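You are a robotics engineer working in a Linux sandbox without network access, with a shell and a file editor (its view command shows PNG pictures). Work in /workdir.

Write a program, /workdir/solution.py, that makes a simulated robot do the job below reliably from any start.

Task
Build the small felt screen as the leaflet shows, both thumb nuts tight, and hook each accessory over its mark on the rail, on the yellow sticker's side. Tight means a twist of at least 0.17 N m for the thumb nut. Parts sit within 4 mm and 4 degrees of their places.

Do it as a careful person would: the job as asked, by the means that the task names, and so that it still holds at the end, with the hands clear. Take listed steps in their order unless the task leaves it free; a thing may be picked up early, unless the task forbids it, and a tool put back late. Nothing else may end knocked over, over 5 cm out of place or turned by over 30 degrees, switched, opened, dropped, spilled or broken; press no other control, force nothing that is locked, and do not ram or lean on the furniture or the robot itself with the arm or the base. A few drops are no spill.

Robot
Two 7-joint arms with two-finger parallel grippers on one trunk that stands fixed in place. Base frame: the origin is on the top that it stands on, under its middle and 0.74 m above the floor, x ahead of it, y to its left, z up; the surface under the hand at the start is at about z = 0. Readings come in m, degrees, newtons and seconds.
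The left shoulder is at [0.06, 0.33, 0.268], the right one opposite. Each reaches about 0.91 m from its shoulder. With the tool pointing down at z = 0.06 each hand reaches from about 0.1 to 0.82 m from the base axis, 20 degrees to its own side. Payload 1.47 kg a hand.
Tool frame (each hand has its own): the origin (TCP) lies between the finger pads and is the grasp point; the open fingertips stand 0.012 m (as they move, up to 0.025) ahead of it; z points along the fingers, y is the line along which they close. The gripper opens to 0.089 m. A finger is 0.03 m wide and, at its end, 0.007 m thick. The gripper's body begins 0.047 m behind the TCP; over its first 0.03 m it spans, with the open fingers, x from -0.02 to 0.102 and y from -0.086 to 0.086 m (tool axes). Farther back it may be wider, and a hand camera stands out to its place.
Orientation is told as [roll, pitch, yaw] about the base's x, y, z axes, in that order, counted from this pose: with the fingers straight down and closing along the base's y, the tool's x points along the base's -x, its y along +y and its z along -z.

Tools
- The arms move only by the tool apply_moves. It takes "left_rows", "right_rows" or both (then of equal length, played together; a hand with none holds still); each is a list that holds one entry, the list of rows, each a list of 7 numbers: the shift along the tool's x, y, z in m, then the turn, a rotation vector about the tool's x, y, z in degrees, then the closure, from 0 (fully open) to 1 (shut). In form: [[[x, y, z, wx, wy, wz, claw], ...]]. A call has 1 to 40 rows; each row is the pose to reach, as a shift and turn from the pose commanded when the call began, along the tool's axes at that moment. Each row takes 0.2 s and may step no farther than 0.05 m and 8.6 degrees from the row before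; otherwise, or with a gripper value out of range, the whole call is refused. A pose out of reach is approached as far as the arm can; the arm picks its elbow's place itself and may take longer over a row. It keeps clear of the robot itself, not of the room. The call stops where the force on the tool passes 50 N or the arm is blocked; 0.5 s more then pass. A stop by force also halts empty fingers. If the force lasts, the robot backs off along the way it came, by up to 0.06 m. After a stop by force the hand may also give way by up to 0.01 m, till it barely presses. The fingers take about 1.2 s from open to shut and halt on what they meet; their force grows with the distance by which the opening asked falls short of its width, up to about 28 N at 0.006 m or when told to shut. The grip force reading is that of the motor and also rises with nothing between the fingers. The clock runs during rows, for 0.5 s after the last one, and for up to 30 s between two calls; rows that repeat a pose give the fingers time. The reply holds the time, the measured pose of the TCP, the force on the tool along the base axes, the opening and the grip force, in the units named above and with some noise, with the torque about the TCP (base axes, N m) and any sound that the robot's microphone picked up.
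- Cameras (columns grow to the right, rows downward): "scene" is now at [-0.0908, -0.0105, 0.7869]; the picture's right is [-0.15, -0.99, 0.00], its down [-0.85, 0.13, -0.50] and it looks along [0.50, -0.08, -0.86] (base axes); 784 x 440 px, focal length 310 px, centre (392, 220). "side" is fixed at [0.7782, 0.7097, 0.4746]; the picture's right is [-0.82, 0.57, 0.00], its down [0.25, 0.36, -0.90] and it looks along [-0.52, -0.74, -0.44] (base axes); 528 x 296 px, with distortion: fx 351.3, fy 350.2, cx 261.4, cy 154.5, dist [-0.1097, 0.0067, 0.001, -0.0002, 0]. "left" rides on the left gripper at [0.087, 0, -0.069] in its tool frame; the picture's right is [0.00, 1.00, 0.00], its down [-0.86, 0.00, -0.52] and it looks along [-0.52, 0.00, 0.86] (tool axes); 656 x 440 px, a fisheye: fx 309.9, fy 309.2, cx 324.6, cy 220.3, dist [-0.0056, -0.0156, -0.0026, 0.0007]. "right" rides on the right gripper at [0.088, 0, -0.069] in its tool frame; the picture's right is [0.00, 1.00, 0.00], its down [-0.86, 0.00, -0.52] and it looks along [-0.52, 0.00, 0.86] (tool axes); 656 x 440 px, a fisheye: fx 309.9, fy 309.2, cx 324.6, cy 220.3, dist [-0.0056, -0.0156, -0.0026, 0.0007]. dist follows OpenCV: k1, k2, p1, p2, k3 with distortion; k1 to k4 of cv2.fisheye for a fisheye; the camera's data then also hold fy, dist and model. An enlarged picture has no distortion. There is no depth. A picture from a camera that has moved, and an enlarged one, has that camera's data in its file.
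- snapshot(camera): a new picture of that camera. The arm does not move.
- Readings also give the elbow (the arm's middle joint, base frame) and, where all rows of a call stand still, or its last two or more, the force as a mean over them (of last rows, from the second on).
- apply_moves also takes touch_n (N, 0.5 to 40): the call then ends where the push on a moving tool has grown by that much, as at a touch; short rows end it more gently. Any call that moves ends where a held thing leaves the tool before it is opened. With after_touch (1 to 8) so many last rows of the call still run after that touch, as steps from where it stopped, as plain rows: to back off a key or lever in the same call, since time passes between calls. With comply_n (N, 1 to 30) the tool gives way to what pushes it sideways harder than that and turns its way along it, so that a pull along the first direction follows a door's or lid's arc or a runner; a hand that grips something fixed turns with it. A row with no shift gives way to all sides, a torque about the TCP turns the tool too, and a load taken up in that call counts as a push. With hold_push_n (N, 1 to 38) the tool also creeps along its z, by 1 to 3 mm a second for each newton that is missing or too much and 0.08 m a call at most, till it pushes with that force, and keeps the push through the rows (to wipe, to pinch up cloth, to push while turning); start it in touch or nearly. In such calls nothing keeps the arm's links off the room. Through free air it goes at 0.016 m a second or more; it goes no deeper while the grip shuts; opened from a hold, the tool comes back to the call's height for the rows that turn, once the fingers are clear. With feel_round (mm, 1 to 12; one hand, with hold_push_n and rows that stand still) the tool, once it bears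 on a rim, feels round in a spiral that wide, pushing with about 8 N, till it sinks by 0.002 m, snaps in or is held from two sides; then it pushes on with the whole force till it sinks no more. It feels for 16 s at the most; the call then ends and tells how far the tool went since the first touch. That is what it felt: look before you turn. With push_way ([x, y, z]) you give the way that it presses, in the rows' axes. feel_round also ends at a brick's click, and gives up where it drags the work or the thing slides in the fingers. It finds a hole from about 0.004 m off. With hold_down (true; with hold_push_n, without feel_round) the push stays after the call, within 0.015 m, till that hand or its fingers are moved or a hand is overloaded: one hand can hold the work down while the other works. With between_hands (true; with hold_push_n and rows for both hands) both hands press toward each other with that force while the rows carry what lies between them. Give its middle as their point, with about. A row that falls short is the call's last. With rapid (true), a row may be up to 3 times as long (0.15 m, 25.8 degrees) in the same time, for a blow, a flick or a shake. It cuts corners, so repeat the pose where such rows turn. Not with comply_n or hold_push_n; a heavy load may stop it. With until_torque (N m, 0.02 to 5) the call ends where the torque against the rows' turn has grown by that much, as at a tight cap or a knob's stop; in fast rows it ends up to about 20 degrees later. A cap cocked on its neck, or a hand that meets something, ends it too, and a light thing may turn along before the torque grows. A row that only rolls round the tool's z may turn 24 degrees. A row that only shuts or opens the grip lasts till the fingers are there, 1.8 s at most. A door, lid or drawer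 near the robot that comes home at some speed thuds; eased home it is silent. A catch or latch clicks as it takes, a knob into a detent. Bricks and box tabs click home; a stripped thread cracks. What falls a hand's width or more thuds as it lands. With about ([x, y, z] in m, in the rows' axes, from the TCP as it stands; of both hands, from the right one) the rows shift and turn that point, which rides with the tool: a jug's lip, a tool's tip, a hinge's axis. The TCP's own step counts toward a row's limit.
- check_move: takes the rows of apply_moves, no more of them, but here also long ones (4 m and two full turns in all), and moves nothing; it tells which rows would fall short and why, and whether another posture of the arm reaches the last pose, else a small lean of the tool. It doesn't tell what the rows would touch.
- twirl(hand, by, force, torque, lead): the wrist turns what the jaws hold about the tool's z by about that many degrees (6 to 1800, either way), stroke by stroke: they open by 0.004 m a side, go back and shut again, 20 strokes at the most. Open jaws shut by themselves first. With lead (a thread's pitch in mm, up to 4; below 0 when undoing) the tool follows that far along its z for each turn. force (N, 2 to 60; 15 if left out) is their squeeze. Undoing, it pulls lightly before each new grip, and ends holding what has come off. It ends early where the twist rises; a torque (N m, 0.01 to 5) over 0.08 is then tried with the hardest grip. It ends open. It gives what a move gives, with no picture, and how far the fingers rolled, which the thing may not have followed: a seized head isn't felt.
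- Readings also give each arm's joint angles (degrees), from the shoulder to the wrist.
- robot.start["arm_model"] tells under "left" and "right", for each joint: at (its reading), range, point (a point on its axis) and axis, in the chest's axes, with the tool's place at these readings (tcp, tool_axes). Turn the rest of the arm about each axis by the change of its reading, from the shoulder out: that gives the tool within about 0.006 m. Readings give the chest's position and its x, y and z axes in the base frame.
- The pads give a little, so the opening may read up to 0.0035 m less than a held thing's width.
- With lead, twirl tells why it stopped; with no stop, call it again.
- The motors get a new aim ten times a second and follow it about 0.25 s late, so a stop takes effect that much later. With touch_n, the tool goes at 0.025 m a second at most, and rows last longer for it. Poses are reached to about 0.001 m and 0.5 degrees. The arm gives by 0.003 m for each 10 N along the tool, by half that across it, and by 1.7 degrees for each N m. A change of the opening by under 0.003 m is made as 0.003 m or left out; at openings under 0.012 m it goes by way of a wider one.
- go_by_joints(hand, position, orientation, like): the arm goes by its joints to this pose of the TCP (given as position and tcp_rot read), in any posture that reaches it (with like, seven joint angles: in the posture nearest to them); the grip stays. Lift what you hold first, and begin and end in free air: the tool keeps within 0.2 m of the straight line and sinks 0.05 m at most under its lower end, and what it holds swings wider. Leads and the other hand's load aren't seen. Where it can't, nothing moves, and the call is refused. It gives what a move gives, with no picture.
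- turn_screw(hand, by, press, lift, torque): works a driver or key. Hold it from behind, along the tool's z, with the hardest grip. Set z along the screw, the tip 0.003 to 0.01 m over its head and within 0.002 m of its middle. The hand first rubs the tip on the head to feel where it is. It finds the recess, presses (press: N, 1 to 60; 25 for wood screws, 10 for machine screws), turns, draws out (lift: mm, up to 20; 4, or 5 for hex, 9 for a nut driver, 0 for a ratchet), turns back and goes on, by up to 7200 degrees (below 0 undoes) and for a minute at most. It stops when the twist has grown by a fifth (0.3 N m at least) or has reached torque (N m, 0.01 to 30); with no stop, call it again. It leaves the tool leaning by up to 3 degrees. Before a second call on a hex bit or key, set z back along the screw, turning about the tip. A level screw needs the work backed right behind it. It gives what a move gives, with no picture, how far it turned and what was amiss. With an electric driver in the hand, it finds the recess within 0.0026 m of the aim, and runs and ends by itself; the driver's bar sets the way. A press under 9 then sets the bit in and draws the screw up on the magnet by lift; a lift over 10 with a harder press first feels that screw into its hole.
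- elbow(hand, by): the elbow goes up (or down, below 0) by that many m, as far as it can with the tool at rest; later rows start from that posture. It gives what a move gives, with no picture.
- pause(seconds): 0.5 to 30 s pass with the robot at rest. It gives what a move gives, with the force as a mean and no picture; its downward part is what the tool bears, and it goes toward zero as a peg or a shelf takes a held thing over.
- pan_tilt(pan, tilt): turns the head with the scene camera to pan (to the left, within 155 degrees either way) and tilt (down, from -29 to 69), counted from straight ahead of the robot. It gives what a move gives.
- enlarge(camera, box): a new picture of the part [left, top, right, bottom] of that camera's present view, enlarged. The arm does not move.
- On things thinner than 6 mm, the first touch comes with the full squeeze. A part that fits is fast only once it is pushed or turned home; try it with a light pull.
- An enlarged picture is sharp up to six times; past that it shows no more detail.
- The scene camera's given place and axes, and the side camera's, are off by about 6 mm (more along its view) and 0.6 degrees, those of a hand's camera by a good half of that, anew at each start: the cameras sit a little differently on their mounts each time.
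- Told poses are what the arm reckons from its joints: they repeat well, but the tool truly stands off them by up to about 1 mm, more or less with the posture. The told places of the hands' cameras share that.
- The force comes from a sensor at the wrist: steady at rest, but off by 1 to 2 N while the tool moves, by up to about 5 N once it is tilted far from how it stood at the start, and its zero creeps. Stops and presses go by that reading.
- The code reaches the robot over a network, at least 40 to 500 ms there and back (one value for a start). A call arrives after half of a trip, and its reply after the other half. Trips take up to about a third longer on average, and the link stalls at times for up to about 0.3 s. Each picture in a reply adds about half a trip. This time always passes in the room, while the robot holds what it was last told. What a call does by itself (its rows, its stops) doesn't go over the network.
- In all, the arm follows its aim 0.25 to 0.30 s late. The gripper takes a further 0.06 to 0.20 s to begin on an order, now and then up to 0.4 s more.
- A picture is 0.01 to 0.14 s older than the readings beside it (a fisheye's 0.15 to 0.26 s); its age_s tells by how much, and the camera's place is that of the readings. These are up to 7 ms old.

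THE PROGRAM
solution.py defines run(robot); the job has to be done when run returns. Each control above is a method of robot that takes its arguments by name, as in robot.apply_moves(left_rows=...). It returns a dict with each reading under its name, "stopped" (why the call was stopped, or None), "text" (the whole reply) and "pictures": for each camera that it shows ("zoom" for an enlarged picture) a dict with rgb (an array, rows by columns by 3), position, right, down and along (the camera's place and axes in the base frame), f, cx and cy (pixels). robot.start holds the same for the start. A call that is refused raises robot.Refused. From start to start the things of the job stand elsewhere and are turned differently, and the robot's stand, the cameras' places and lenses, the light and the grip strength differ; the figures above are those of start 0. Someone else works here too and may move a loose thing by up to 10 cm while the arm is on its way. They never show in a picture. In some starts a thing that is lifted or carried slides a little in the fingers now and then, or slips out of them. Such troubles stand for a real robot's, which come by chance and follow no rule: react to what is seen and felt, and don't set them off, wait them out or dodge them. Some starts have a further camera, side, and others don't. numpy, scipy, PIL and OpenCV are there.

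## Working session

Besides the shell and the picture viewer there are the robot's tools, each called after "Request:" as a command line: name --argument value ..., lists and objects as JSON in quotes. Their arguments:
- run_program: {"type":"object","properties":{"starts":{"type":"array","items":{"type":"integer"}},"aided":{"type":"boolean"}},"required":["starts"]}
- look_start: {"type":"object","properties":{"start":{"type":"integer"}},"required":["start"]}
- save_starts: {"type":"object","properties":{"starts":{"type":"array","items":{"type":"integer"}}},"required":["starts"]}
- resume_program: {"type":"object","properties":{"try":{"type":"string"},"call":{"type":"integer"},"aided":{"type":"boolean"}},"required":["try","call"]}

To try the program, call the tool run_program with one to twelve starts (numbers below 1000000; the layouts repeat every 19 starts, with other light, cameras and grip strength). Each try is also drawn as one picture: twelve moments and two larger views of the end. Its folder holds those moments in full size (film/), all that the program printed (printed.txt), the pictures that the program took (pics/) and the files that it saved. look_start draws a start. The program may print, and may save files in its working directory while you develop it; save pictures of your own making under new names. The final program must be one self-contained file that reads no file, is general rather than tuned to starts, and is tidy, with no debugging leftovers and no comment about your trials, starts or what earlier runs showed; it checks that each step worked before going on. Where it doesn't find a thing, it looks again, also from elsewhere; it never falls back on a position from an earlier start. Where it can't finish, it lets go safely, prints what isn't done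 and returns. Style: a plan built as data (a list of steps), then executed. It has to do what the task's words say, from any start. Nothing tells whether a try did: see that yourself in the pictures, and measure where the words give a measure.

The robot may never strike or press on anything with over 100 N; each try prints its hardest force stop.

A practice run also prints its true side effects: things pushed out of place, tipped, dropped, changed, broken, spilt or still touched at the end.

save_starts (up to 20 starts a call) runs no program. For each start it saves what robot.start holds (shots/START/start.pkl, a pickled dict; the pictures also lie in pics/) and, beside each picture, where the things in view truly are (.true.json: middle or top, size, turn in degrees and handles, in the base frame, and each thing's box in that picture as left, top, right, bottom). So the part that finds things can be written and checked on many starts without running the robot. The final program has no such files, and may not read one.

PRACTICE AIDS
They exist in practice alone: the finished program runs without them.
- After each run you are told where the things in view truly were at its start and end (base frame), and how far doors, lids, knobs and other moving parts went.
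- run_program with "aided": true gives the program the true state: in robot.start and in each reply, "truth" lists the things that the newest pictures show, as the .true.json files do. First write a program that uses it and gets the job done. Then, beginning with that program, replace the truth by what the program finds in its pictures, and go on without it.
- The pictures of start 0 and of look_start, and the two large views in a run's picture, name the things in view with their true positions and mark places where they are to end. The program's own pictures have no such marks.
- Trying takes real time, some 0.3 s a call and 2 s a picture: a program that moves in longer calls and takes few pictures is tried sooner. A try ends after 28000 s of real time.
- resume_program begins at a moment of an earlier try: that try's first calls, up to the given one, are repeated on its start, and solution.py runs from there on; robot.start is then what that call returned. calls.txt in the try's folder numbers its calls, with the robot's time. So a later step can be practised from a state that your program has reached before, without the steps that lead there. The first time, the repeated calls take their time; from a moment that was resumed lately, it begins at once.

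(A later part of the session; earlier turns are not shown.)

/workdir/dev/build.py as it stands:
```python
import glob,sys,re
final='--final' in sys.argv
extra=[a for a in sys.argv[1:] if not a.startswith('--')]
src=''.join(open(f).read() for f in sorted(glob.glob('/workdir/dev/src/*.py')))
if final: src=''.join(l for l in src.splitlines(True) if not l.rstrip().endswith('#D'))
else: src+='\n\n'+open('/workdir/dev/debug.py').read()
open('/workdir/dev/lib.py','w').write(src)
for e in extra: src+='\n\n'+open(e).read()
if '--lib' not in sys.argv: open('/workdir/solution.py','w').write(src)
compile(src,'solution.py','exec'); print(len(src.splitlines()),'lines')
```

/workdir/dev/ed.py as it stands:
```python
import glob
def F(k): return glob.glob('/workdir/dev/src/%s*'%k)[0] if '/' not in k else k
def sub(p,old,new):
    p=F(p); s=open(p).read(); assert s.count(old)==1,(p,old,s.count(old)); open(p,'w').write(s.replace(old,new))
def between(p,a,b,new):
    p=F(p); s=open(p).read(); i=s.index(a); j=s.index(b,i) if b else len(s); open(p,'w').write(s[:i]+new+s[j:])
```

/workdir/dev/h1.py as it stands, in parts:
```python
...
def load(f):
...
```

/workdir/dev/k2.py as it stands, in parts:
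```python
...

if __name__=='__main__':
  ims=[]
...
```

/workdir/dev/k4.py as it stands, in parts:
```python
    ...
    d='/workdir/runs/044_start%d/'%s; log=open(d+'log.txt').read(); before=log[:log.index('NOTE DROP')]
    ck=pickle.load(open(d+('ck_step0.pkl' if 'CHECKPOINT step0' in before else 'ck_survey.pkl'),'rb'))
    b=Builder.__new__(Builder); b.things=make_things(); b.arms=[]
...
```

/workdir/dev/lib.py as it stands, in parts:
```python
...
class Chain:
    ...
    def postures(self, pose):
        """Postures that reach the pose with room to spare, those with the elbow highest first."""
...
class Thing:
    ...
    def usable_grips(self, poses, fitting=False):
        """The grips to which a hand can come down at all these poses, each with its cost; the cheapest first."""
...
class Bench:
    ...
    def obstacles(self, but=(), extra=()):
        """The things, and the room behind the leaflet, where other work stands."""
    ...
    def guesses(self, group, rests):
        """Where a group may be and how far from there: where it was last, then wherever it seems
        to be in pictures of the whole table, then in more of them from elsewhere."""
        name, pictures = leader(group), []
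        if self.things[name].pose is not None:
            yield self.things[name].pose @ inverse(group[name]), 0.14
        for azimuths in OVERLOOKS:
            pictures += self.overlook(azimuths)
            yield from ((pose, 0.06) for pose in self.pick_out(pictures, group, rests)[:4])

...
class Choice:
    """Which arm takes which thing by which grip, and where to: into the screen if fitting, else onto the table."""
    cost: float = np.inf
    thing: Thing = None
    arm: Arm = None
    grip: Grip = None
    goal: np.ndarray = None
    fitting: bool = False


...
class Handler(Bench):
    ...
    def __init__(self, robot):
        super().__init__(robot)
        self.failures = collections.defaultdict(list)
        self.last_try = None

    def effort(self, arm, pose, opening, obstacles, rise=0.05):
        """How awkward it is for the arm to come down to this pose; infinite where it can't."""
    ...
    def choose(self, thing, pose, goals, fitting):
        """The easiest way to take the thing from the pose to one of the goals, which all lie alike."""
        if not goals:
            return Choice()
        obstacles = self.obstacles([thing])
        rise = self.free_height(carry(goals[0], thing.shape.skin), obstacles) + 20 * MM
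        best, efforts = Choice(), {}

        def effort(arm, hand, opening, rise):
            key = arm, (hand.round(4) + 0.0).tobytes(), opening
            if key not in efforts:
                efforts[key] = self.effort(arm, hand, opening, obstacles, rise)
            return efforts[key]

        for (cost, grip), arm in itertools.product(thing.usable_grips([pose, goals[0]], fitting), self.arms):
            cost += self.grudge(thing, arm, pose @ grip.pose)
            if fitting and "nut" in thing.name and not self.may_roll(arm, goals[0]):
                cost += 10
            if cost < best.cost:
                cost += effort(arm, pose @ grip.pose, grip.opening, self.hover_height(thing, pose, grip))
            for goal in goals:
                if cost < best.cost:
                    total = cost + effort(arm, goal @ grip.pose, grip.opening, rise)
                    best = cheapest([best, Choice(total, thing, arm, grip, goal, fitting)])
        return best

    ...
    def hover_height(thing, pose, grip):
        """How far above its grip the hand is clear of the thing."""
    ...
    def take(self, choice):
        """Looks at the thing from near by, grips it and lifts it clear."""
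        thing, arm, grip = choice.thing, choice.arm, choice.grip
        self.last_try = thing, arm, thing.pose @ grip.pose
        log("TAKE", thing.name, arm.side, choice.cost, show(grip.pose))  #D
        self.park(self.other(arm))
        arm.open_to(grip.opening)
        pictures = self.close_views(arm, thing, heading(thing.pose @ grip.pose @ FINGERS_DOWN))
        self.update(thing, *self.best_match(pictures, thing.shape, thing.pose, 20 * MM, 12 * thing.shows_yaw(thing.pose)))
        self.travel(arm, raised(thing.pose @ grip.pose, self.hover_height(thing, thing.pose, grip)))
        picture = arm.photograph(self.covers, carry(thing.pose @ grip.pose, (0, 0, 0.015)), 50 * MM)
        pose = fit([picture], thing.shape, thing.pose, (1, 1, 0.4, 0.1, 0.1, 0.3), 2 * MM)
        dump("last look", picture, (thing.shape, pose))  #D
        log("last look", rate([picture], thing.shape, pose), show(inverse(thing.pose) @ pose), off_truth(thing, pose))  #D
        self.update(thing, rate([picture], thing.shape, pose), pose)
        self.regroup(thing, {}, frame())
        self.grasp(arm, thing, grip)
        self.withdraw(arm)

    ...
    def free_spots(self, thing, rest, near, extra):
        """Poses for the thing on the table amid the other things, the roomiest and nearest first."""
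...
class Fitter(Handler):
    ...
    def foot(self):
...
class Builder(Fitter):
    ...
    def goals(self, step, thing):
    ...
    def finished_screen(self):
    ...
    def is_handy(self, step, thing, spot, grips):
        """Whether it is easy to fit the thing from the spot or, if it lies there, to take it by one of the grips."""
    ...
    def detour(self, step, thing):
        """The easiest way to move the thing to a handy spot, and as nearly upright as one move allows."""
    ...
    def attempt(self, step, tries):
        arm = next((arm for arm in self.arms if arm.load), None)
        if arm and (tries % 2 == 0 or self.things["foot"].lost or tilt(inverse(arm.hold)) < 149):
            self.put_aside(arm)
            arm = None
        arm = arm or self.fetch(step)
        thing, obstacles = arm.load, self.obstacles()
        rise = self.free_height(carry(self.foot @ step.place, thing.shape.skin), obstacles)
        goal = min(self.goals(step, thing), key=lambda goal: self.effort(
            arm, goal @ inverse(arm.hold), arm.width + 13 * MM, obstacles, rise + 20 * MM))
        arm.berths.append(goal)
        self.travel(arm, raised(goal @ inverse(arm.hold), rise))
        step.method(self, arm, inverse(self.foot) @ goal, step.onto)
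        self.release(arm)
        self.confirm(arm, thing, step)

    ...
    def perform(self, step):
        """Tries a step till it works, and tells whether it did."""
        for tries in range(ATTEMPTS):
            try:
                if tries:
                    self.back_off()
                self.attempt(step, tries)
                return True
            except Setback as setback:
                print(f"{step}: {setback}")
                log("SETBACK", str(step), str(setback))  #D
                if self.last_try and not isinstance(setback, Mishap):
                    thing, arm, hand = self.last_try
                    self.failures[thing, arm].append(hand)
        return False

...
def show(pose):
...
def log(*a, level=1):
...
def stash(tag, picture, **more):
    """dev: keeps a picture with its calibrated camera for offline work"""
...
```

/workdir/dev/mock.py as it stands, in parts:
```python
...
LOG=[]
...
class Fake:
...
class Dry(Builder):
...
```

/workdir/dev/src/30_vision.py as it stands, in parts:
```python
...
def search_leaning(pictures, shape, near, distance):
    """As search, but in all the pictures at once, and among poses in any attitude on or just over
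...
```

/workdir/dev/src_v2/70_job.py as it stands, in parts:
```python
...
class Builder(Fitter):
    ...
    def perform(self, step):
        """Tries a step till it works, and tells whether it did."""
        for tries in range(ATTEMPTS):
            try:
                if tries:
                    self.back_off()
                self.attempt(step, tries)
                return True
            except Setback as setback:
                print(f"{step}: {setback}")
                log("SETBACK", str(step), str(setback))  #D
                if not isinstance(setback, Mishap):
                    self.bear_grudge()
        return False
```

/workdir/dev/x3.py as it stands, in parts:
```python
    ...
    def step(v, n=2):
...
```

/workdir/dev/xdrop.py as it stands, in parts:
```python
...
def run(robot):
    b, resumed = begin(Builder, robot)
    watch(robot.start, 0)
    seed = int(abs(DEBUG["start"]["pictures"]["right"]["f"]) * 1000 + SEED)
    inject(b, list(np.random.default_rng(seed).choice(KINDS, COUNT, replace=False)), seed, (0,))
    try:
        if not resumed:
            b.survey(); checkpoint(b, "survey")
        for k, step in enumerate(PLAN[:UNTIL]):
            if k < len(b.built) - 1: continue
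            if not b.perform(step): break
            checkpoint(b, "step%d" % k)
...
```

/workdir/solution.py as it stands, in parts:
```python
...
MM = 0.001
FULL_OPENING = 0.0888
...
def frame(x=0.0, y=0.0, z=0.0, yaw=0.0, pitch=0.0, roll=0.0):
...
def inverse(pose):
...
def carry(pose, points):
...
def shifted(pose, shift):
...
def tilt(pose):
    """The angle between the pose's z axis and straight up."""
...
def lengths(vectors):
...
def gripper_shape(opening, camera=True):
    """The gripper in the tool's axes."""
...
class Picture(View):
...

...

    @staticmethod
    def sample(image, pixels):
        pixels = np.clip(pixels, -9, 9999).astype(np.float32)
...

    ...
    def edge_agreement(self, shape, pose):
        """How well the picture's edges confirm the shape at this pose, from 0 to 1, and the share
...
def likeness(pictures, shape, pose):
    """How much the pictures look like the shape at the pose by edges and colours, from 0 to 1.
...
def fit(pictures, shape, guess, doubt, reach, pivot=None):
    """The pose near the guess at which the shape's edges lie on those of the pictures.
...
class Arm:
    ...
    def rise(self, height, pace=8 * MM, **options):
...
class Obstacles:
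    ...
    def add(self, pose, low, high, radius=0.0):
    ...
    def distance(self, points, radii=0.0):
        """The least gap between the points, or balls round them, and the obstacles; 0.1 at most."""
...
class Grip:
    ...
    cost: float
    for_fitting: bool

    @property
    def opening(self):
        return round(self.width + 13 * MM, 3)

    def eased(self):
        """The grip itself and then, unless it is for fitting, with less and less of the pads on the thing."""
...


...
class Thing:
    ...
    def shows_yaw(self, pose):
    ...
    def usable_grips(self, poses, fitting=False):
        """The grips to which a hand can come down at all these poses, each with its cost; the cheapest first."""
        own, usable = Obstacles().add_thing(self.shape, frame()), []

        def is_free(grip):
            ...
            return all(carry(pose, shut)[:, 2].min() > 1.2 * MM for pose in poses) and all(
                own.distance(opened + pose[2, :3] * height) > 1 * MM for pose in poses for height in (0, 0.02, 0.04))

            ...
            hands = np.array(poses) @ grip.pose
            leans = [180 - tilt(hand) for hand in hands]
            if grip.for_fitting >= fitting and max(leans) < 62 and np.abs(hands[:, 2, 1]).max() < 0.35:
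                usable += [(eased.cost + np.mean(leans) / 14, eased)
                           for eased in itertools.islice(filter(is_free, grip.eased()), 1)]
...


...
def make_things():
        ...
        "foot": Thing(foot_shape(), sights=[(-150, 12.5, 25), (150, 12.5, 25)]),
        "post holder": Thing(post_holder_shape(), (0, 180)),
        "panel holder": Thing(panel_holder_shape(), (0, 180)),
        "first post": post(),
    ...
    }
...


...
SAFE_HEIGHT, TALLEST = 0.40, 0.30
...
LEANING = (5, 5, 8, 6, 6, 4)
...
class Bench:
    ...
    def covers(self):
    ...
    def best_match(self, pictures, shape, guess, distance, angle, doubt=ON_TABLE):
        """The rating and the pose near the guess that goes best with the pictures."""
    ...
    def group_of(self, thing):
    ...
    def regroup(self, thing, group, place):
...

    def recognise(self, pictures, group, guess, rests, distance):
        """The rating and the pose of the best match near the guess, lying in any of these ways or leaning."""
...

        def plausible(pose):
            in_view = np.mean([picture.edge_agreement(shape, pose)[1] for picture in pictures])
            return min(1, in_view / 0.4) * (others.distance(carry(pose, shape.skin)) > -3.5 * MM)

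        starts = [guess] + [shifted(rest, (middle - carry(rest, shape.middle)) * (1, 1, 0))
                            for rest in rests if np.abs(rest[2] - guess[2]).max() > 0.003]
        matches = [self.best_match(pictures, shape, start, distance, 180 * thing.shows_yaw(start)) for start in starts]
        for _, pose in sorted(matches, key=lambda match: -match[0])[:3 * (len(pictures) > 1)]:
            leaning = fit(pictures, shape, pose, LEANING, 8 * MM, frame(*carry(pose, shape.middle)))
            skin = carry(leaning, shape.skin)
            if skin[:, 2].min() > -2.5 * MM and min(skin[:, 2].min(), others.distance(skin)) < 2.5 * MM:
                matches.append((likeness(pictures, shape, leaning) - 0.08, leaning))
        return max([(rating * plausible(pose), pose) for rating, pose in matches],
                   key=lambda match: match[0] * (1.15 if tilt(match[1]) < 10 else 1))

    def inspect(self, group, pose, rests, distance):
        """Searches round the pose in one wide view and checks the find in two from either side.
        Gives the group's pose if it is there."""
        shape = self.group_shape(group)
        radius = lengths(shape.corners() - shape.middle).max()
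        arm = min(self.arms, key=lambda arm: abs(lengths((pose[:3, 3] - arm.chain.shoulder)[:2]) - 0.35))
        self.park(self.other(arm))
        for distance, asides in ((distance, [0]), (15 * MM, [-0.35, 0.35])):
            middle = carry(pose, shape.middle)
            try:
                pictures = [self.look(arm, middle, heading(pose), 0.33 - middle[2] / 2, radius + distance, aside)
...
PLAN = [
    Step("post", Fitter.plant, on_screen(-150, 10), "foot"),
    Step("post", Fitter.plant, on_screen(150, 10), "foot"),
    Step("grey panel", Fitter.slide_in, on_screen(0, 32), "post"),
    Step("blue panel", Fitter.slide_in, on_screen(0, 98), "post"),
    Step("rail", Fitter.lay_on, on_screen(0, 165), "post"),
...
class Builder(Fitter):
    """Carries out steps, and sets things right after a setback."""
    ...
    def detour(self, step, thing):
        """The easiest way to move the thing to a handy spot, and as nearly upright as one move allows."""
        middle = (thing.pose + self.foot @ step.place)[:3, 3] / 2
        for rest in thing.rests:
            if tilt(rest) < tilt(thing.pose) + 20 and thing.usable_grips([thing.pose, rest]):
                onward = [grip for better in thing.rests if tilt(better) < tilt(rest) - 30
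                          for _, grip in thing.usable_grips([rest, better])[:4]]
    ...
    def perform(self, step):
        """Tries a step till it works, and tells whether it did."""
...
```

View /workdir/dev/t.png

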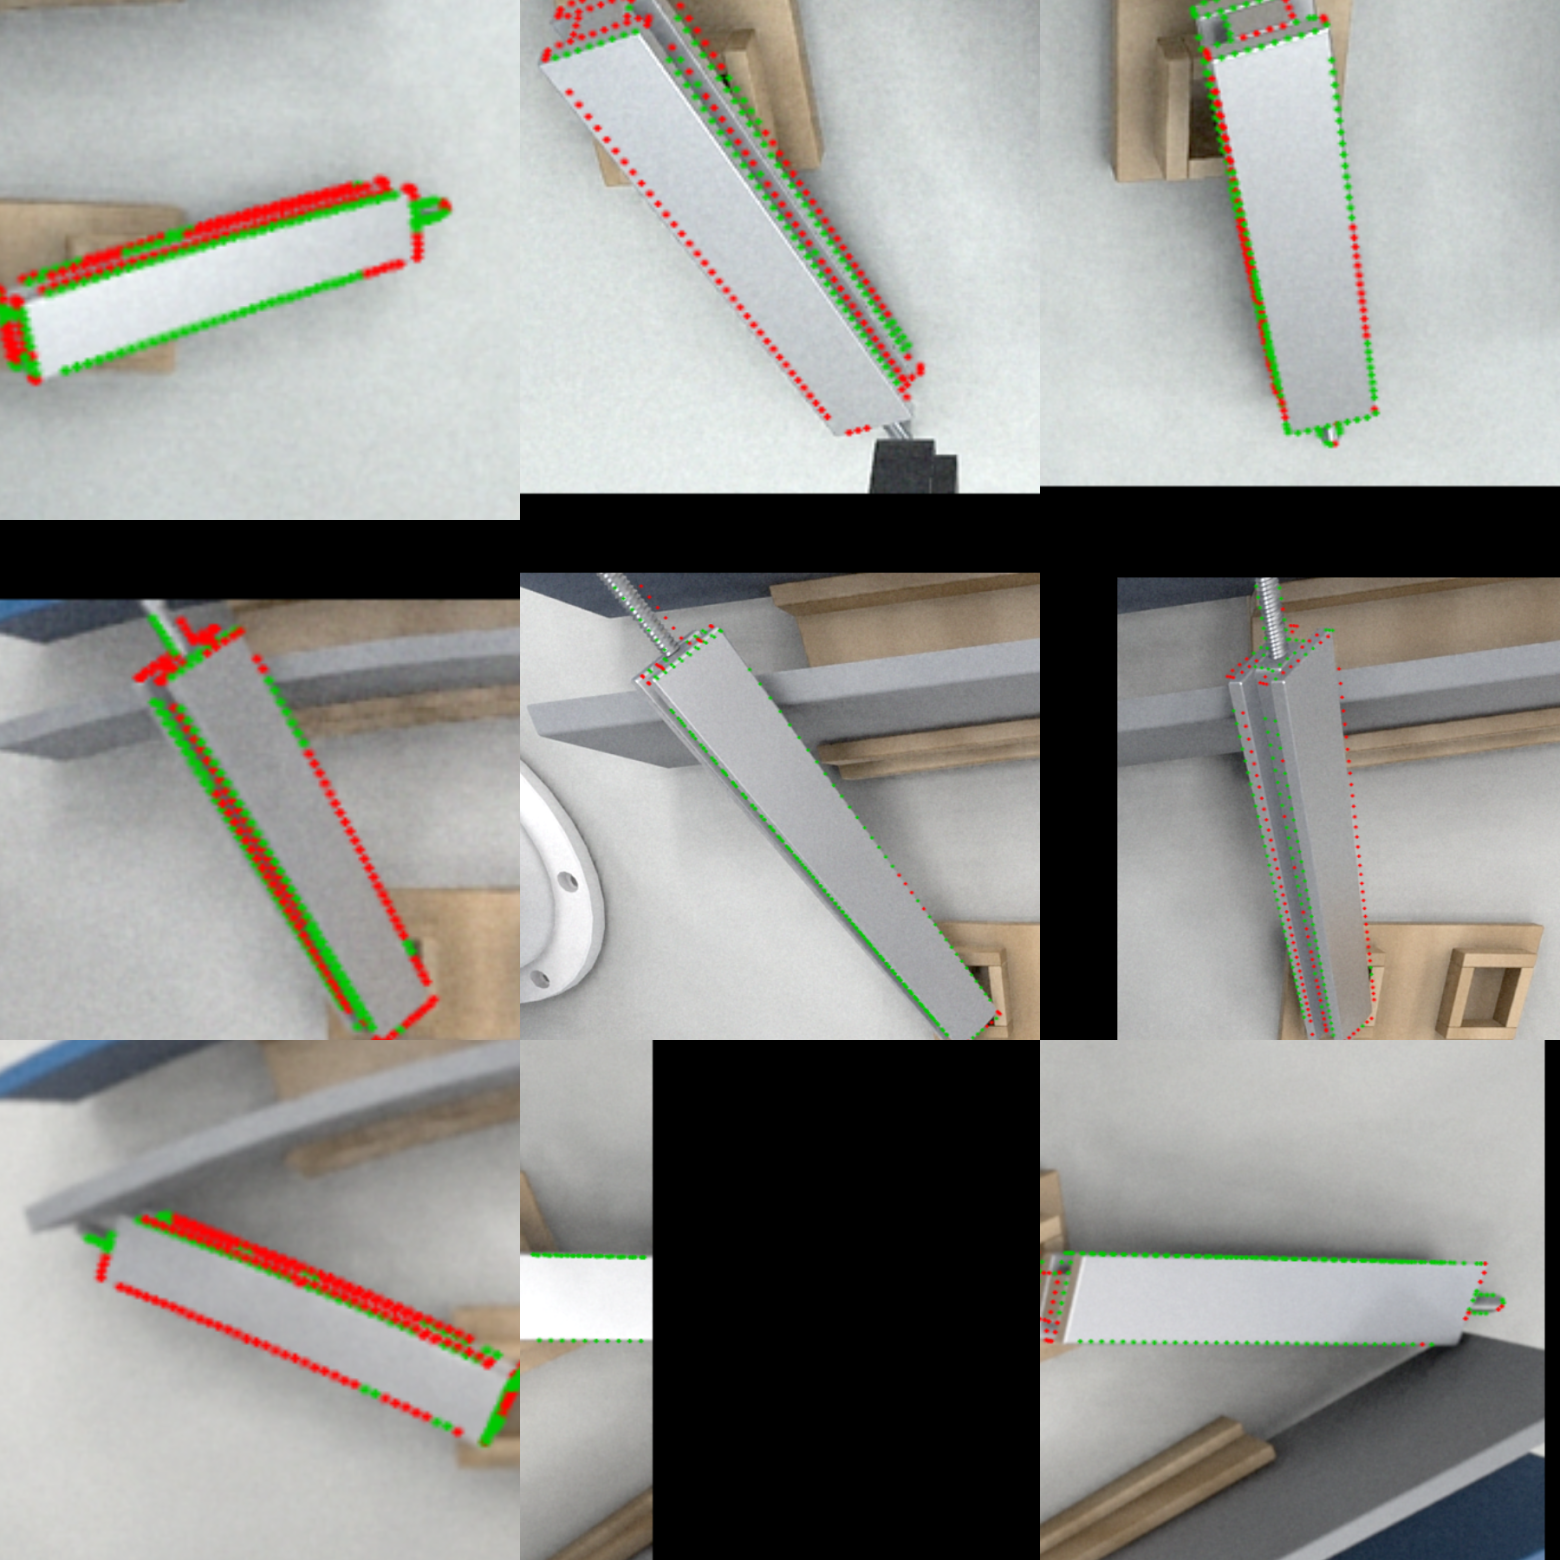

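```bash
cd /workdir && cat > /tmp/e.py <<'E'
import sys; sys.path.insert(0,'/workdir/dev')
from ed import *
between('50','''        def plausible(pose):''','''    @staticmethod
    def has_room''','''        def plausible(pose):
            in_view = np.mean([picture.edge_agreement(shape, pose)[1] for picture in pictures])
            return min(1, in_view / 0.4) * self.has_room(shape, pose, others, 7 * MM)

        def rating(pose):
            return likeness(pictures, shape, pose) * (0.8 + 0.5 * likeness(pictures, top, pose)) * plausible(pose)

        def is_borne(pose):
            skin = carry(pose, shape.skin)
            return skin[:, 2].min() > -2.5 * MM and min(skin[:, 2].min(), others.distance(skin)) < 2.5 * MM

        starts = [guess] + [shifted(rest, (middle - carry(rest, shape.middle)) * (1, 1, 0))
                            for rest in rests if np.abs(rest[2] - guess[2]).max() > 0.003]
        poses = [self.best_match(pictures, shape, start, distance, 180 * thing.shows_yaw(start))[1] for start in starts]
        starts = sorted(poses, key=rating)[-3:] if len(pictures) > 1 else []
        if len(rests) > 1:
            finds = itertools.islice(search_leaning(pictures, shape, middle, distance), 40)
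            starts += itertools.islice(filter(plausible, finds), 6)
        leaning = [fit(pictures, shape, start, LEANING, 6 * MM, frame(*carry(start, shape.middle))) for start in starts]
        options = [(1.0, pose) for pose in poses] + [(0.88, pose) for pose in leaning if is_borne(pose)]
        log("recognise", thing.name, *["%.2f%s%.0f" % (rating(p), ":" if f == 1 else "L", tilt(p)) for f, p in options])  #D
        _, pose = max(options, key=lambda option: option[0] * rating(option[1]) * (1.15 if tilt(option[1]) < 10 else 1))
        return rating(pose), pose

''')
E
python3 /tmp/e.py && cd dev && python3 build.py --lib && cp final_v5.py ../solution.py && cat > k6.py <<'E'
from h3 import *
import time,warnings; warnings.simplefilter('ignore')
from multiprocessing import Pool
def raw(f):
    out=[]
    with open(f,'rb') as h:
        while True:
            try: out.append(pickle.load(h))
            except EOFError: return out
T=make_things()
def near(x):
    th=T[x['tag']]; word=th.name.split()[0 if 'panel' in th.name else -1]; m=carry(x['pose'],th.shape.middle)
    c=[t for t in x['truth'] or [] if word in t['name'] and 'holder' not in t['name']]
    return min(c,key=lambda t:lengths(t['centre']-m),default=None),m
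def job(c):
    f,i,a,b,c_=c; th=T[a['tag']]
    bb=Builder.__new__(Builder); bb.things=make_things(); bb.arms=[]
    ck=pickle.load(open(f.replace('stash','ck_survey'),'rb')) if os.path.exists(f.replace('stash','ck_survey')) else {'things':{}}
    for k in('foot','post holder','panel holder'): bb.things[k].pose=ck['things'].get(k)
    pics=[]
    for x in (b,c_):
        hand=[(gripper_shape(round(x.get('width',.0888),3),camera=False),x['hand'])]; pics.append(Picture(x['data'],x['eye'],lambda hand=hand:hand+bb.covers()))
    L=[]; lib.dump=lambda *a:None; lib.log=lambda *a,**k:(L.extend(a[2:]) if a[0]=='recognise' else None)
    t0=time.time(); r,pose=bb.recognise(pics,{th.name:frame()},a['pose'],th.rests,.015)
    tr,m=near(c_); m2=carry(pose,th.shape.middle)
    bad=lengths(tr['centre']-m2)>.0045 or abs(tilt(pose)-tr['tilt'])>4 or r<.55
    return '%s %s %d %-12s %2.0fs true t%d | old d%.0f t%.0f | new %.2f d%.0f t%.0f %s'%('BAD' if bad else '   ',f[14:27],i,th.name,time.time()-t0,tr['tilt'],lengths(tr['centre']-m)*1e3,tilt(c_['pose']),r,lengths(tr['centre']-m2)*1e3,tilt(pose),' '.join(L) if bad else '')
import os
if __name__=='__main__':
    cases=[]; seen=set()
    for f in sorted(glob.glob('/workdir/runs/*/stash.pkl')):
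        st=raw(f); i=0
        while i+2<len(st):
            a,b,c=st[i:i+3]
            if a['tag']==b['tag']==c['tag'] and 'pose' in c and np.array_equal(b['pose'],c['pose']) and not np.array_equal(a['pose'],b['pose']):
                if a['tag'] in T and T[a['tag']].grips:
                    tr,m=near(c)
                    if tr and lengths(tr['centre']-m)<.04 and tr['tilt']>2 and (f,tuple(tr['centre'])) not in seen:
                        seen.add((f,tuple(tr['centre']))); cases.append((f,i,a,b,c))
                i+=3
            else: i+=1
    print(len(cases),flush=True)
    for o in Pool(2).imap(job,cases): print(o,flush=True)
E
timeout 560 python3 k6.py
```

```text
2364 lines
21
    032_start3/st 33 headset hook 13s true t90 | old d1 t90 | new 0.86 d1 t90 
    038_start35/s 3 card pocket  13s true t90 | old d8 t90 | new 0.83 d1 t90 
    038_start35/s 18 pen cup      15s true t72 | old d25 t0 | new 1.06 d2 t72 
    039_start35/s 0 first post   17s true t90 | old d1 t90 | new 0.61 d1 t90 
BAD 039_start35/s 3 second post  17s true t9 | old d6 t0 | new 0.32 d15 t0 0.31:0 0.32:0 0.09:90 0.12:90 0.13L90 0.34L2
BAD 040_start55/s 33 pen cup      18s true t90 | old d16 t90 | new 0.50 d1 t90 0.26:90 0.14:0 0.11:72 0.17:90 0.05:90 0.20:157 0.26:180 0.26L179 0.24L93 0.50L90 0.40L148 0.36L157
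    041_start61/s 33 clip dish    15s true t90 | old d0 t90 | new 0.94 d0 t90 
    044_start104/ 42 second post  17s true t101 | old d11 t90 | new 0.74 d1 t102 
    044_start113/ 33 headset hook 13s true t90 | old d1 t90 | new 1.00 d1 t90 
    044_start113/ 39 headset hook 12s true t90 | old d1 t90 | new 0.90 d1 t90 
BAD 044_start115/ 30 first post   16s true t30 | old d31 t0 | new 0.65 d21 t150 0.13:0 0.30:90 0.19:90 0.14L2 0.23L90 0.64L150 0.65L150 0.43L151 0.32L148 0.31L148
    044_start115/ 60 first post   20s true t10 | old d15 t0 | new 0.92 d2 t10 
BAD 044_start115/ 105 first post   18s true t100 | old d21 t93 | new 0.55 d21 t93 0.33:90 0.13:0 0.13:90 0.55L93 0.52L100 0.52L100 0.50L99 0.52L100 0.51L80
BAD 044_start115/ 135 second post  20s true t12 | old d31 t0 | new 0.31 d155 t90 0.31:90 0.24:0 0.23:90 0.22L89 0.24L2
BAD 044_start117/ 27 first post   15s true t90 | old d21 t90 | new 0.51 d5 t90 0.41:90 0.04:0 0.14:90 0.04L1 0.15L94 0.40L90 0.51L90
    044_start117/ 33 second post  19s true t9 | old d16 t0 | new 1.06 d2 t9 
    044_start117/ 63 second post  19s true t90 | old d3 t90 | new 0.73 d3 t90 
    044_start117/ 69 first post   19s true t90 | old d1 t90 | new 0.66 d1 t90 
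    044_start118/ 27 first post   18s true t19 | old d24 t0 | new 1.12 d1 t19 
    044_start118/ 54 first post   18s true t19 | old d18 t0 | new 0.97 d0 t19 
    044_start59/s 36 headset hook 15s true t90 | old d34 t0 | new 1.08 d1 t90 
```

```bash
cd /workdir && cat > /tmp/e.py <<'E'
import sys; sys.path.insert(0,'/workdir/dev')
from ed import *
sub('50','search_leaning(pictures, shape, middle, distance), 40)','search_leaning(pictures, shape, middle, distance + 15 * MM), 40)')
sub('50','''inverse(group[name]), 0.14''','''inverse(group[name]), 0.13''')
E
python3 /tmp/e.py && cd dev && python3 build.py --lib && cp final_v5.py ../solution.py && cat > k7.py <<'E'
from mock import *
import warnings; warnings.simplefilter('ignore')
o=pickle.load(open('/workdir/dev/k4.pkl','rb'))
def job(s):
    ck,pose=o[s]; LOG.clear(); t=time.process_time()
    r=Fake(ck['start']); b=r.b=Dry(r)
    for k,p in ck['things'].items(): b.things[k].pose=p
    b.groups=ck['groups']; b.built=b.group_of(b.things['foot'])
    for a in b.arms: a.rise(SAFE_HEIGHT-a.pose[2,3],20*MM)
    th=b.things['first post']; b.regroup(th,{},frame()); th.pose=pose
    ok=[b.perform(step) for step in PLAN[len(b.built)-1:2]]
    return '%d %s %.0fs\n'%(s,ok,time.process_time()-t)+'\n'.join('    '+l[:130] for l in LOG if l.startswith(('TAKE','SETBACK','set down')))
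if __name__=='__main__':
    from multiprocessing import Pool
    for x in Pool(2).imap(job,list(o)): print(x,flush=True)
E
timeout 560 python3 k7.py
```

```text
2364 lines
112 [True] 2s
    TAKE first post right 8.889 (0.0 14.8 93.5 | -180.00 -60.00 -90.00)
    set down first post (-0.0 -0.0 -6.0 | 0.00 0.00 0.00) [0.0, 0.0, 0.0]
    TAKE first post right 0.001 (0.0 0.0 149.2 | 180.00 0.00 180.00)
115 [True, True] 1s
    TAKE second post right 4.053 (0.0 0.0 149.1 | 180.00 0.00 90.00)
    TAKE first post right 1.104 (-2.7 0.0 152.3 | 180.00 -14.00 -0.00)
116 [True] 3s
    TAKE first post right 3.486 (-0.0 -13.6 81.4 | 0.00 -75.00 -90.00)
    set down first post (0.0 0.0 -6.0 | 0.00 0.00 -0.00) [0.0, 0.0, 0.0]
    TAKE first post right 0.001 (0.0 0.0 149.2 | 180.00 0.00 180.00)
117 [True, True] 1s
    TAKE first post right 3.103 (0.0 0.0 149.1 | 180.00 0.00 90.00)
    TAKE second post right 0.004 (0.0 0.0 149.2 | 180.00 0.00 180.00)
118 [True, True] 1s
    TAKE second post right 0.008 (0.0 0.0 149.2 | 180.00 0.00 180.00)
    TAKE first post right 0.995 (-0.0 -2.7 152.2 | -180.00 14.00 -90.00)
74 [False] 0s
    SETBACK post at +150 mm along the foot the post is out of reach
    SETBACK post at +150 mm along the foot the post is out of reach
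    SETBACK post at +150 mm along the foot the post is out of reach
    SETBACK post at +150 mm along the foot the post is out of reach
    SETBACK post at +150 mm along the foot the post is out of reach
    SETBACK post at +150 mm along the foot the post is out of reach
    SETBACK post at +150 mm along the foot the post is out of reach
104 [True, True] 10s
    TAKE second post right 0.007 (0.0 0.0 149.2 | 180.00 0.00 180.00)
    TAKE first post right 3.956 (-0.0 -13.6 26.4 | -0.00 75.00 90.00)
    set down first post (0.0 -0.0 -6.0 | -0.00 0.00 -0.00) [0.0, 0.0, 0.0]
    TAKE first post left 1.0 (-2.7 0.0 152.3 | 180.00 14.00 180.00)
```

```bash
cd /workdir && cat > /tmp/e.py <<'E'
import sys; sys.path.insert(0,'/workdir/dev')
from ed import *
sub('45','''    for_fitting: bool

    @property
    def opening(self):
        return round(self.width + 13 * MM, 3)
''','''    for_fitting: bool
    play: float = 13 * MM

    @property
    def opening(self):
        return round(min(self.width + self.play, FULL_OPENING), 3)
''')
sub('45','''        """The grips to which a hand can come down at all these poses, each with its cost; the cheapest first."""
''','''        """The grips to which a hand can come down at all these poses, each with its cost; the cheapest first.
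        At the first pose the closing line may slant, and the fingers then have to open wider."""
''')
sub('45','''            leans = [180 - tilt(hand) for hand in hands]
            if grip.for_fitting >= fitting and max(leans) < 62 and np.abs(hands[:, 2, 1]).max() < 0.35:
                usable +=''','''            leans, slants = [180 - tilt(hand) for hand in hands], np.abs(hands[:, 2, 1])
            if grip.for_fitting >= fitting and max(leans) < 62 and slants[0] < 0.72 and all(slants[1:] < 0.35):
                grip = replace(grip, play=grip.play + 50 * MM * slants[0], cost=grip.cost + 4 * slants[0])
                usable +=''')
sub('45','''for height in (0, 0.02, 0.04))''','''for height in (0, 0.01, 0.02, 0.04))''')
E
python3 /tmp/e.py && cd dev && python3 build.py --lib && cp final_v5.py ../solution.py && timeout 560 python3 k7.py; timeout 400 python3 mock.py | cut -c1-150
```

```text
2367 lines
112 [True] 2s
    TAKE first post right 9.186 (0.0 14.8 93.5 | -180.00 -60.00 -90.00)
    set down first post (-0.0 -0.0 -6.0 | 0.00 0.00 0.00) [0.0, 0.0, 0.0]
    TAKE first post right 0.001 (0.0 0.0 149.2 | 180.00 0.00 180.00)
115 [True, True] 1s
    TAKE second post right 4.058 (0.0 0.0 149.1 | 180.00 0.00 90.00)
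    TAKE first post right 1.67 (0.0 0.0 149.1 | 180.00 0.00 -90.00)
116 [True] 3s
    TAKE first post right 4.692 (-0.0 -12.2 78.0 | 0.00 -60.00 -90.00)
    set down first post (0.0 0.0 -6.0 | -0.00 0.00 -0.00) [0.0, 0.0, 0.0]
    TAKE first post right 0.001 (0.0 0.0 149.2 | 180.00 0.00 -0.00)
117 [True, True] 1s
    TAKE second post right 3.114 (0.0 0.0 149.1 | 180.00 0.00 -90.00)
    TAKE first post right 0.353 (0.0 0.0 149.1 | 180.00 0.00 90.00)
118 [True, True] 1s
    TAKE second post right 0.009 (0.0 0.0 149.2 | 180.00 0.00 -0.00)
    TAKE first post right 1.948 (-0.0 -2.7 152.2 | -180.00 14.00 -90.00)
74 [True] 19s
    TAKE grey panel left 7.297 (0.0 0.0 63.0 | 180.00 0.00 -0.00)
    SETBACK post at +150 mm along the foot there is no free way for the left hand
104 [True, True] 10s
    TAKE second post right 0.014 (0.0 0.0 149.1 | 180.00 0.00 90.00)
    TAKE first post right 4.119 (-0.0 -13.6 26.4 | -0.00 75.00 90.00)
    set down first post (0.0 -0.0 -6.0 | -0.00 0.00 -0.00) [0.0, 0.0, 0.0]
    TAKE first post left 1.0 (-2.7 0.0 152.3 | 180.00 14.00 180.00)
 0 ok   6s 60 por:0.0 por:0.0 par:0.0 par:0.0 ral:0.5 nur:0.9 nul:1.5 por:1.5 cul:1.3 hol:1.5 dir:3.3
 1 ok   4s 192 por:0.9 por:1.0 par:0.1 par:0.0 rar:0.5 nur:0.9 nur:0.9 por:1.7 cur:1.3 hor:1.6 dir:3.7
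 2 ok  12s 272 por:0.0 por:0.4 par:0.0 par:0.0 rar:0.6 nur:0.9 nur:1.4 por:6.9 cur:1.3 hor:2.5 dir:6.0 dir:1.3
 3 ok  11s 235 por:0.0 por:0.0 pal:0.5 par:4.2 ral:0.5 nur:1.4 nul:12. nur:1.0 pol:1.5 cul:1.3 hol:1.6 dil:1.3
 4 ok   7s 204 por:0.0 por:1.0 par:0.0 par:0.0 ral:0.5 nur:0.9 nul:0.9 pol:6.2 cur:1.5 hol:1.4 dil:1.7
 5 ok   7s ['post holder'] por:0.0 por:0.3 par:0.0 par:0.0 rar:2.9 nur:0.9 nul:0.9 pol:1.5 cul:1.3 hol:1.8 dil:6.1 dil:1.3
 6 ok   8s 452 por:0.0 por:1.0 par:0.0 par:0.0 rar:0.5 nur:0.9 nul:4.0 nur:0.9 pol:1.5 cul:2.3 hor:1.5 dir:1.3
 7 ok   4s 124 por:1.0 por:0.8 par:0.0 par:0.0 rar:0.5 nur:0.9 nul:0.9 por:1.8 cur:1.3 hol:1.6 dir:1.3
 8 ok   4s ['post holder'] por:0.9 por:2.0 par:0.0 pal:0.0 rar:0.5 nul:0.9 nul:1.0 por:1.3 cul:1.3 hol:1.6 dil:3.3
 9 ok  16s ['post holder'] por:0.0 por:1.0 par:0.0 par:0.0 ral:0.5 nur:0.9 nur:7.4 nur:1.2 por:2.3 cul:1.3 hor:1.4 dil:6.9 dir:1.3
10 ok  13s 184 por:0.8 por:2.0 par:0.0 par:0.0 rar:0.5 nul:0.9 nul:7.0 nur:0.9 por:3.3 cur:1.3 hol:1.3 dil:1.3
11 ok   9s 96 por:0.3 por:0.9 par:0.0 par:0.0 rar:0.5 nur:1.6 nul:6.5 nur:0.9 por:1.5 cul:4.5 hol:1.4 dil:1.3
12 ok  23s 488 por:0.0 por:0.9 par:0.0 pal:0.0 rar:0.5 nul:0.9 cur:6.5 nur:5.5 nur:0.9 pol:1.5 cul:1.3 hol:1.4 dir:2.3
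13 ok   4s 24 por:0.0 por:0.0 par:0.3 par:4.2 rar:0.5 nul:0.9 nur:1.2 pol:1.4 cul:1.3 hol:3.5 dil:5.1
14 ok   9s 224 por:0.0 por:0.0 par:0.6 par:0.8 rar:0.5 nur:0.9 nur:5.5 nur:0.9 pol:1.5 cul:4.0 hor:1.6 dil:1.4
15 ok   8s 88 por:0.0 por:0.0 par:0.2 par:0.0 rar:0.5 nul:2.2 nur:3.0 pol:1.4 cul:1.3 hor:1.7 dir:6.7 dir:1.3
16 ok   4s 100 por:0.0 por:0.0 pal:0.1 pal:1.9 ral:0.5 nul:0.9 nul:0.9 por:2.5 cul:1.3 hol:2.0 dil:1.3
17 ok   5s 108 por:0.0 por:0.1 pal:0.0 pal:1.0 ral:0.5 nul:0.9 nur:3.6 por:1.5 cul:1.3 hol:2.4 dil:4.4
18 ok   5s ['post holder'] por:0.1 por:0.9 par:0.0 par:1.0 ral:0.5 nur:0.9 nur:0.9 por:3.4 cul:1.3 hor:1.6 dir:1.3
```

```bash
cd /workdir/dev && cat > k8.py <<'E'
from k7 import *
ck,pose=o[74]
r=Fake(ck['start']); b=r.b=Dry(r)
for k,p in ck['things'].items(): b.things[k].pose=p
b.groups=ck['groups']; b.built=b.group_of(b.things['foot'])
for a in b.arms: a.rise(SAFE_HEIGHT-a.pose[2,3],20*MM)
th=b.things['first post']; b.regroup(th,{},frame()); th.pose=pose
print(lib.show(pose),pose[2,:3],carry(pose,(0,0,.155)))
ob=b.obstacles([th])
for rest in th.rests:
  print('rest',lib.show(rest))
  for c,g in th.usable_grips([pose,rest])[:14]:
    h=pose@g.pose
    print('  %.1f'%c,lib.show(g.pose),g.opening,'lean %.0f'%(180-tilt(h)),[round(b.effort(a,h,g.opening,ob,b.hover_height(th,pose,g)),1) for a in b.arms],'%.1f'%(1e3*ob.distance(carry(h,gripper_shape(g.opening).skin))),[len(a.chain.postures(h)) for a in b.arms])
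E
python3 k8.py
```

```text
(303.8 -364.4 28.8 | 60.53 -23.13 -137.96) [0.3928612  0.80061542 0.45241024] [ 0.23564614 -0.24409944  0.0989318 ]
rest (0.0 0.0 0.0 | 0.00 0.00 0.00)
  3.9 (0.0 2.7 152.2 | -180.00 -14.00 -90.00) 0.059 lean 51 [inf, inf] -0.4 [5, 2]
  3.9 (0.0 2.7 152.2 | 180.00 14.00 90.00) 0.059 lean 51 [inf, inf] -0.4 [5, 2]
  4.0 (0.0 5.2 153.6 | 180.00 -28.00 -90.00) 0.059 lean 39 [inf, inf] 0.5 [5, 3]
  4.0 (0.0 5.2 153.6 | 180.00 28.00 90.00) 0.059 lean 39 [inf, inf] 0.5 [5, 4]
  4.3 (0.0 3.6 151.6 | 180.00 -15.00 -90.00) 0.059 lean 50 [inf, inf] -0.6 [5, 2]
  4.3 (0.0 3.6 151.6 | 180.00 15.00 90.00) 0.059 lean 50 [inf, inf] -0.6 [5, 2]
  4.4 (0.0 7.0 150.2 | -180.00 -30.00 -90.00) 0.059 lean 38 [inf, inf] -1.0 [5, 4]
  4.4 (0.0 7.0 150.2 | 180.00 30.00 90.00) 0.059 lean 38 [inf, inf] -1.0 [5, 4]
  4.6 (0.0 9.9 147.9 | -180.00 -45.00 -90.00) 0.059 lean 28 [inf, inf] -3.3 [5, 3]
  4.6 (0.0 9.9 147.9 | 180.00 45.00 90.00) 0.059 lean 28 [inf, inf] -3.3 [5, 5]
  4.6 (0.0 9.9 94.9 | -180.00 -45.00 -90.00) 0.059 lean 28 [inf, inf] -4.1 [5, 3]
  4.6 (0.0 9.9 94.9 | 180.00 45.00 90.00) 0.059 lean 28 [inf, inf] -4.1 [5, 5]
  4.6 (0.0 9.9 39.9 | 180.00 45.00 90.00) 0.059 lean 28 [inf, inf] 0.9 [5, 5]
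  4.8 (0.0 8.5 99.8 | -180.00 -30.00 -90.00) 0.059 lean 38 [inf, inf] -4.1 [5, 5]
rest (0.0 0.0 10.0 | 90.00 0.00 0.00)
  3.7 (0.0 17.1 138.0 | 90.00 -90.00 0.00) 0.059 lean 37 [inf, inf] -3.6 [5, 1]
  3.7 (0.0 17.1 85.0 | 90.00 -90.00 0.00) 0.059 lean 37 [np.float64(0.8), inf] 11.6 [5, 0]
  3.7 (0.0 17.1 30.0 | 90.00 -90.00 0.00) 0.059 lean 37 [inf, inf] -2.4 [5, 0]
  3.7 (0.0 17.1 138.0 | 90.00 90.00 0.00) 0.059 lean 37 [inf, inf] -3.6 [5, 5]
  3.7 (0.0 17.1 85.0 | 90.00 90.00 0.00) 0.059 lean 37 [np.float64(0.8), inf] 11.6 [5, 0]
  3.7 (0.0 17.1 30.0 | 90.00 90.00 0.00) 0.059 lean 37 [inf, inf] -2.4 [5, 0]
  4.8 (0.0 22.3 144.0 | -180.00 75.00 90.00) 0.059 lean 27 [inf, inf] -4.3 [5, 5]
  4.8 (0.0 22.3 91.0 | -180.00 75.00 90.00) 0.059 lean 27 [np.float64(2.0), np.float64(3.2)] 8.0 [5, 5]
  4.8 (0.0 22.3 36.0 | -180.00 75.00 90.00) 0.059 lean 27 [np.float64(3.6), inf] 3.1 [5, 0]
  4.8 (0.0 22.3 144.0 | -180.00 -75.00 -90.00) 0.059 lean 27 [inf, inf] -4.3 [5, 1]
  4.8 (0.0 22.3 91.0 | -180.00 -75.00 -90.00) 0.059 lean 27 [np.float64(2.0), np.float64(4.4)] 8.0 [5, 1]
  4.8 (0.0 22.3 36.0 | -180.00 -75.00 -90.00) 0.059 lean 27 [np.float64(3.6), inf] 3.1 [5, 0]
  5.6 (0.0 22.3 132.0 | 0.00 -75.00 90.00) 0.059 lean 49 [inf, inf] -3.0 [5, 0]
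  5.6 (0.0 22.3 132.0 | 0.00 75.00 -90.00) 0.059 lean 49 [inf, inf] -3.0 [5, 0]
rest (0.0 0.0 13.0 | -0.00 90.00 0.00)
```

```bash
cd /workdir && cat > /tmp/e.py <<'E'
import sys; sys.path.insert(0,'/workdir/dev')
from ed import *
sub('70','''        middle = (thing.pose + self.foot @ step.place)[:3, 3] / 2
        for rest in thing.rests:
            if tilt(rest) < tilt(thing.pose) + 20 and thing''','''        middle = (thing.pose + self.foot @ step.place)[:3, 3] / 2
        worst = 1 if tilt(thing.pose) < 10 else max(tilt(thing.pose) + 20, 95)
        for rest in thing.rests:
            if tilt(rest) < worst and thing''')
E
python3 /tmp/e.py && cd dev && python3 build.py --lib && cp final_v5.py ../solution.py && timeout 560 python3 k7.py | grep -A6 '^74'
cat > xcfg.py <<'E'
SEED, UNTIL, CALLS, COUNT = 1, 2, (1, 5), 2
KINDS = ["first post", "second post"]
E
sed -i 's/seed = int(abs(DEBUG\["start"\]\["pictures"\]\["right"\]\["f"\]) \* 1000 + SEED)/seed = int(DEBUG["start"]["pictures"]["right"]["rgb"].astype(int).sum() % 100000 + SEED)/' xdrop.py; grep -n "seed =" xdrop.py; cd ..; python3 dev/build.py dev/xcfg.py dev/xdrop.py; cat dev/build.py | head -20
```

```text
2368 lines
74 [True] 18s
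    TAKE grey panel left 7.297 (0.0 0.0 63.0 | 180.00 0.00 -0.00)
    SETBACK post at +150 mm along the foot there is no free way for the left hand
104 [True, True] 10s
    TAKE second post right 0.014 (0.0 0.0 149.1 | 180.00 0.00 90.00)
    TAKE first post right 4.119 (-0.0 -13.6 26.4 | -0.00 75.00 90.00)
    set down first post (0.0 -0.0 -6.0 | -0.00 0.00 -0.00) [0.0, 0.0, 0.0]
32:    seed = int(DEBUG["start"]["pictures"]["right"]["rgb"].astype(int).sum() % 100000 + SEED)
2418 lines
import glob,sys,re
final='--final' in sys.argv
extra=[a for a in sys.argv[1:] if not a.startswith('--')]
src=''.join(open(f).read() for f in sorted(glob.glob('/workdir/dev/src/*.py')))
if final: src=''.join(l for l in src.splitlines(True) if not l.rstrip().endswith('#D'))
else: src+='\n\n'+open('/workdir/dev/debug.py').read()
open('/workdir/dev/lib.py','w').write(src)
for e in extra: src+='\n\n'+open(e).read()
if '--lib' not in sys.argv: open('/workdir/solution.py','w').write(src)
compile(src,'solution.py','exec'); print(len(src.splitlines()),'lines')
```

```bash
cd /workdir/dev && cat >> k8.py <<'E'
print('-----')
step=PLAN[1]
d=b.choose(th,th.pose,b.goals(step,th),True); print('direct',d.cost)
for rest in th.rests:
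    onward=[grip for better in th.rests if tilt(better)<tilt(rest)-30 for _,grip in th.usable_grips([rest,better])[:4]]
    fs=b.free_spots(th,rest,(th.pose+b.foot@step.place)[:3,3]/2,b.finished_screen())
    spots=list(itertools.islice((s for s in fs[:180:3] if b.is_handy(step,th,s,onward)),12))
    print(len(onward),len(fs),len(spots),b.choose(th,th.pose,spots,False).cost)
print(b.detour(step,th).cost)
E
python3 k8.py | sed -n '/-----/,$p'
```

```text
-----
direct inf
0 828 12 11.140400653354197
4 254 12 4.553409874339552
4 261 12 inf
11.140400653354197
```

```bash
cd /workdir && cat > /tmp/e.py <<'E'
import sys; sys.path.insert(0,'/workdir/dev')
from ed import *
sub('60','''    """Which arm takes which thing by which grip, and where to: into the screen if fitting, else onto the table."""
''','''    """Which arm takes which thing by which grip, with its hand at which pose, and where to:
    into the screen if fitting, else onto the table."""
''')
sub('60','''    grip: Grip = None
    goal''','''    grip: Grip = None
    hand: np.ndarray = None
    goal''')
sub('60','Choice(total, thing, arm, grip, goal, fitting)','Choice(total, thing, arm, grip, pose @ grip.pose, goal, fitting)')
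sub('60','self.last_try = None','self.last_try = Choice()')
sub('60','self.last_try = thing, arm, thing.pose @ grip.pose','self.last_try = choice')
sub('70','''or tilt(inverse(arm.hold)) < 149):''','''or not self.last_try.fitting):''')
sub('70','''                if self.last_try and not isinstance(setback, Mishap):
                    thing, arm, hand = self.last_try
                    self.failures[thing, arm].append(hand)
''','''                if not isinstance(setback, Mishap):
                    self.failures[self.last_try.thing, self.last_try.arm].append(self.last_try.hand)
''')
E
python3 /tmp/e.py && cd dev && python3 build.py --lib && timeout 560 python3 k7.py | grep -A9 '^74'; cd ..; python3 dev/build.py dev/xcfg.py dev/xdrop.py
```

```text
2369 lines
74 [True] 20s
    TAKE grey panel left 7.297 (0.0 0.0 63.0 | 180.00 0.00 -0.00)
    SETBACK post at +150 mm along the foot there is no free way for the left hand
    set down grey panel (0.0 -0.0 -6.0 | 0.00 0.00 0.00) [0.0, 0.0, 0.0]
    TAKE first post right 6.295 (0.0 5.2 153.6 | 180.00 28.00 90.00)
104 [True, True] 10s
    TAKE second post right 0.014 (0.0 0.0 149.1 | 180.00 0.00 90.00)
    TAKE first post right 4.119 (-0.0 -13.6 26.4 | -0.00 75.00 90.00)
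    set down first post (0.0 -0.0 -6.0 | -0.00 0.00 -0.00) [0.0, 0.0, 0.0]
    TAKE first post left 1.0 (-2.7 0.0 152.3 | 180.00 14.00 180.00)
2419 lines
```

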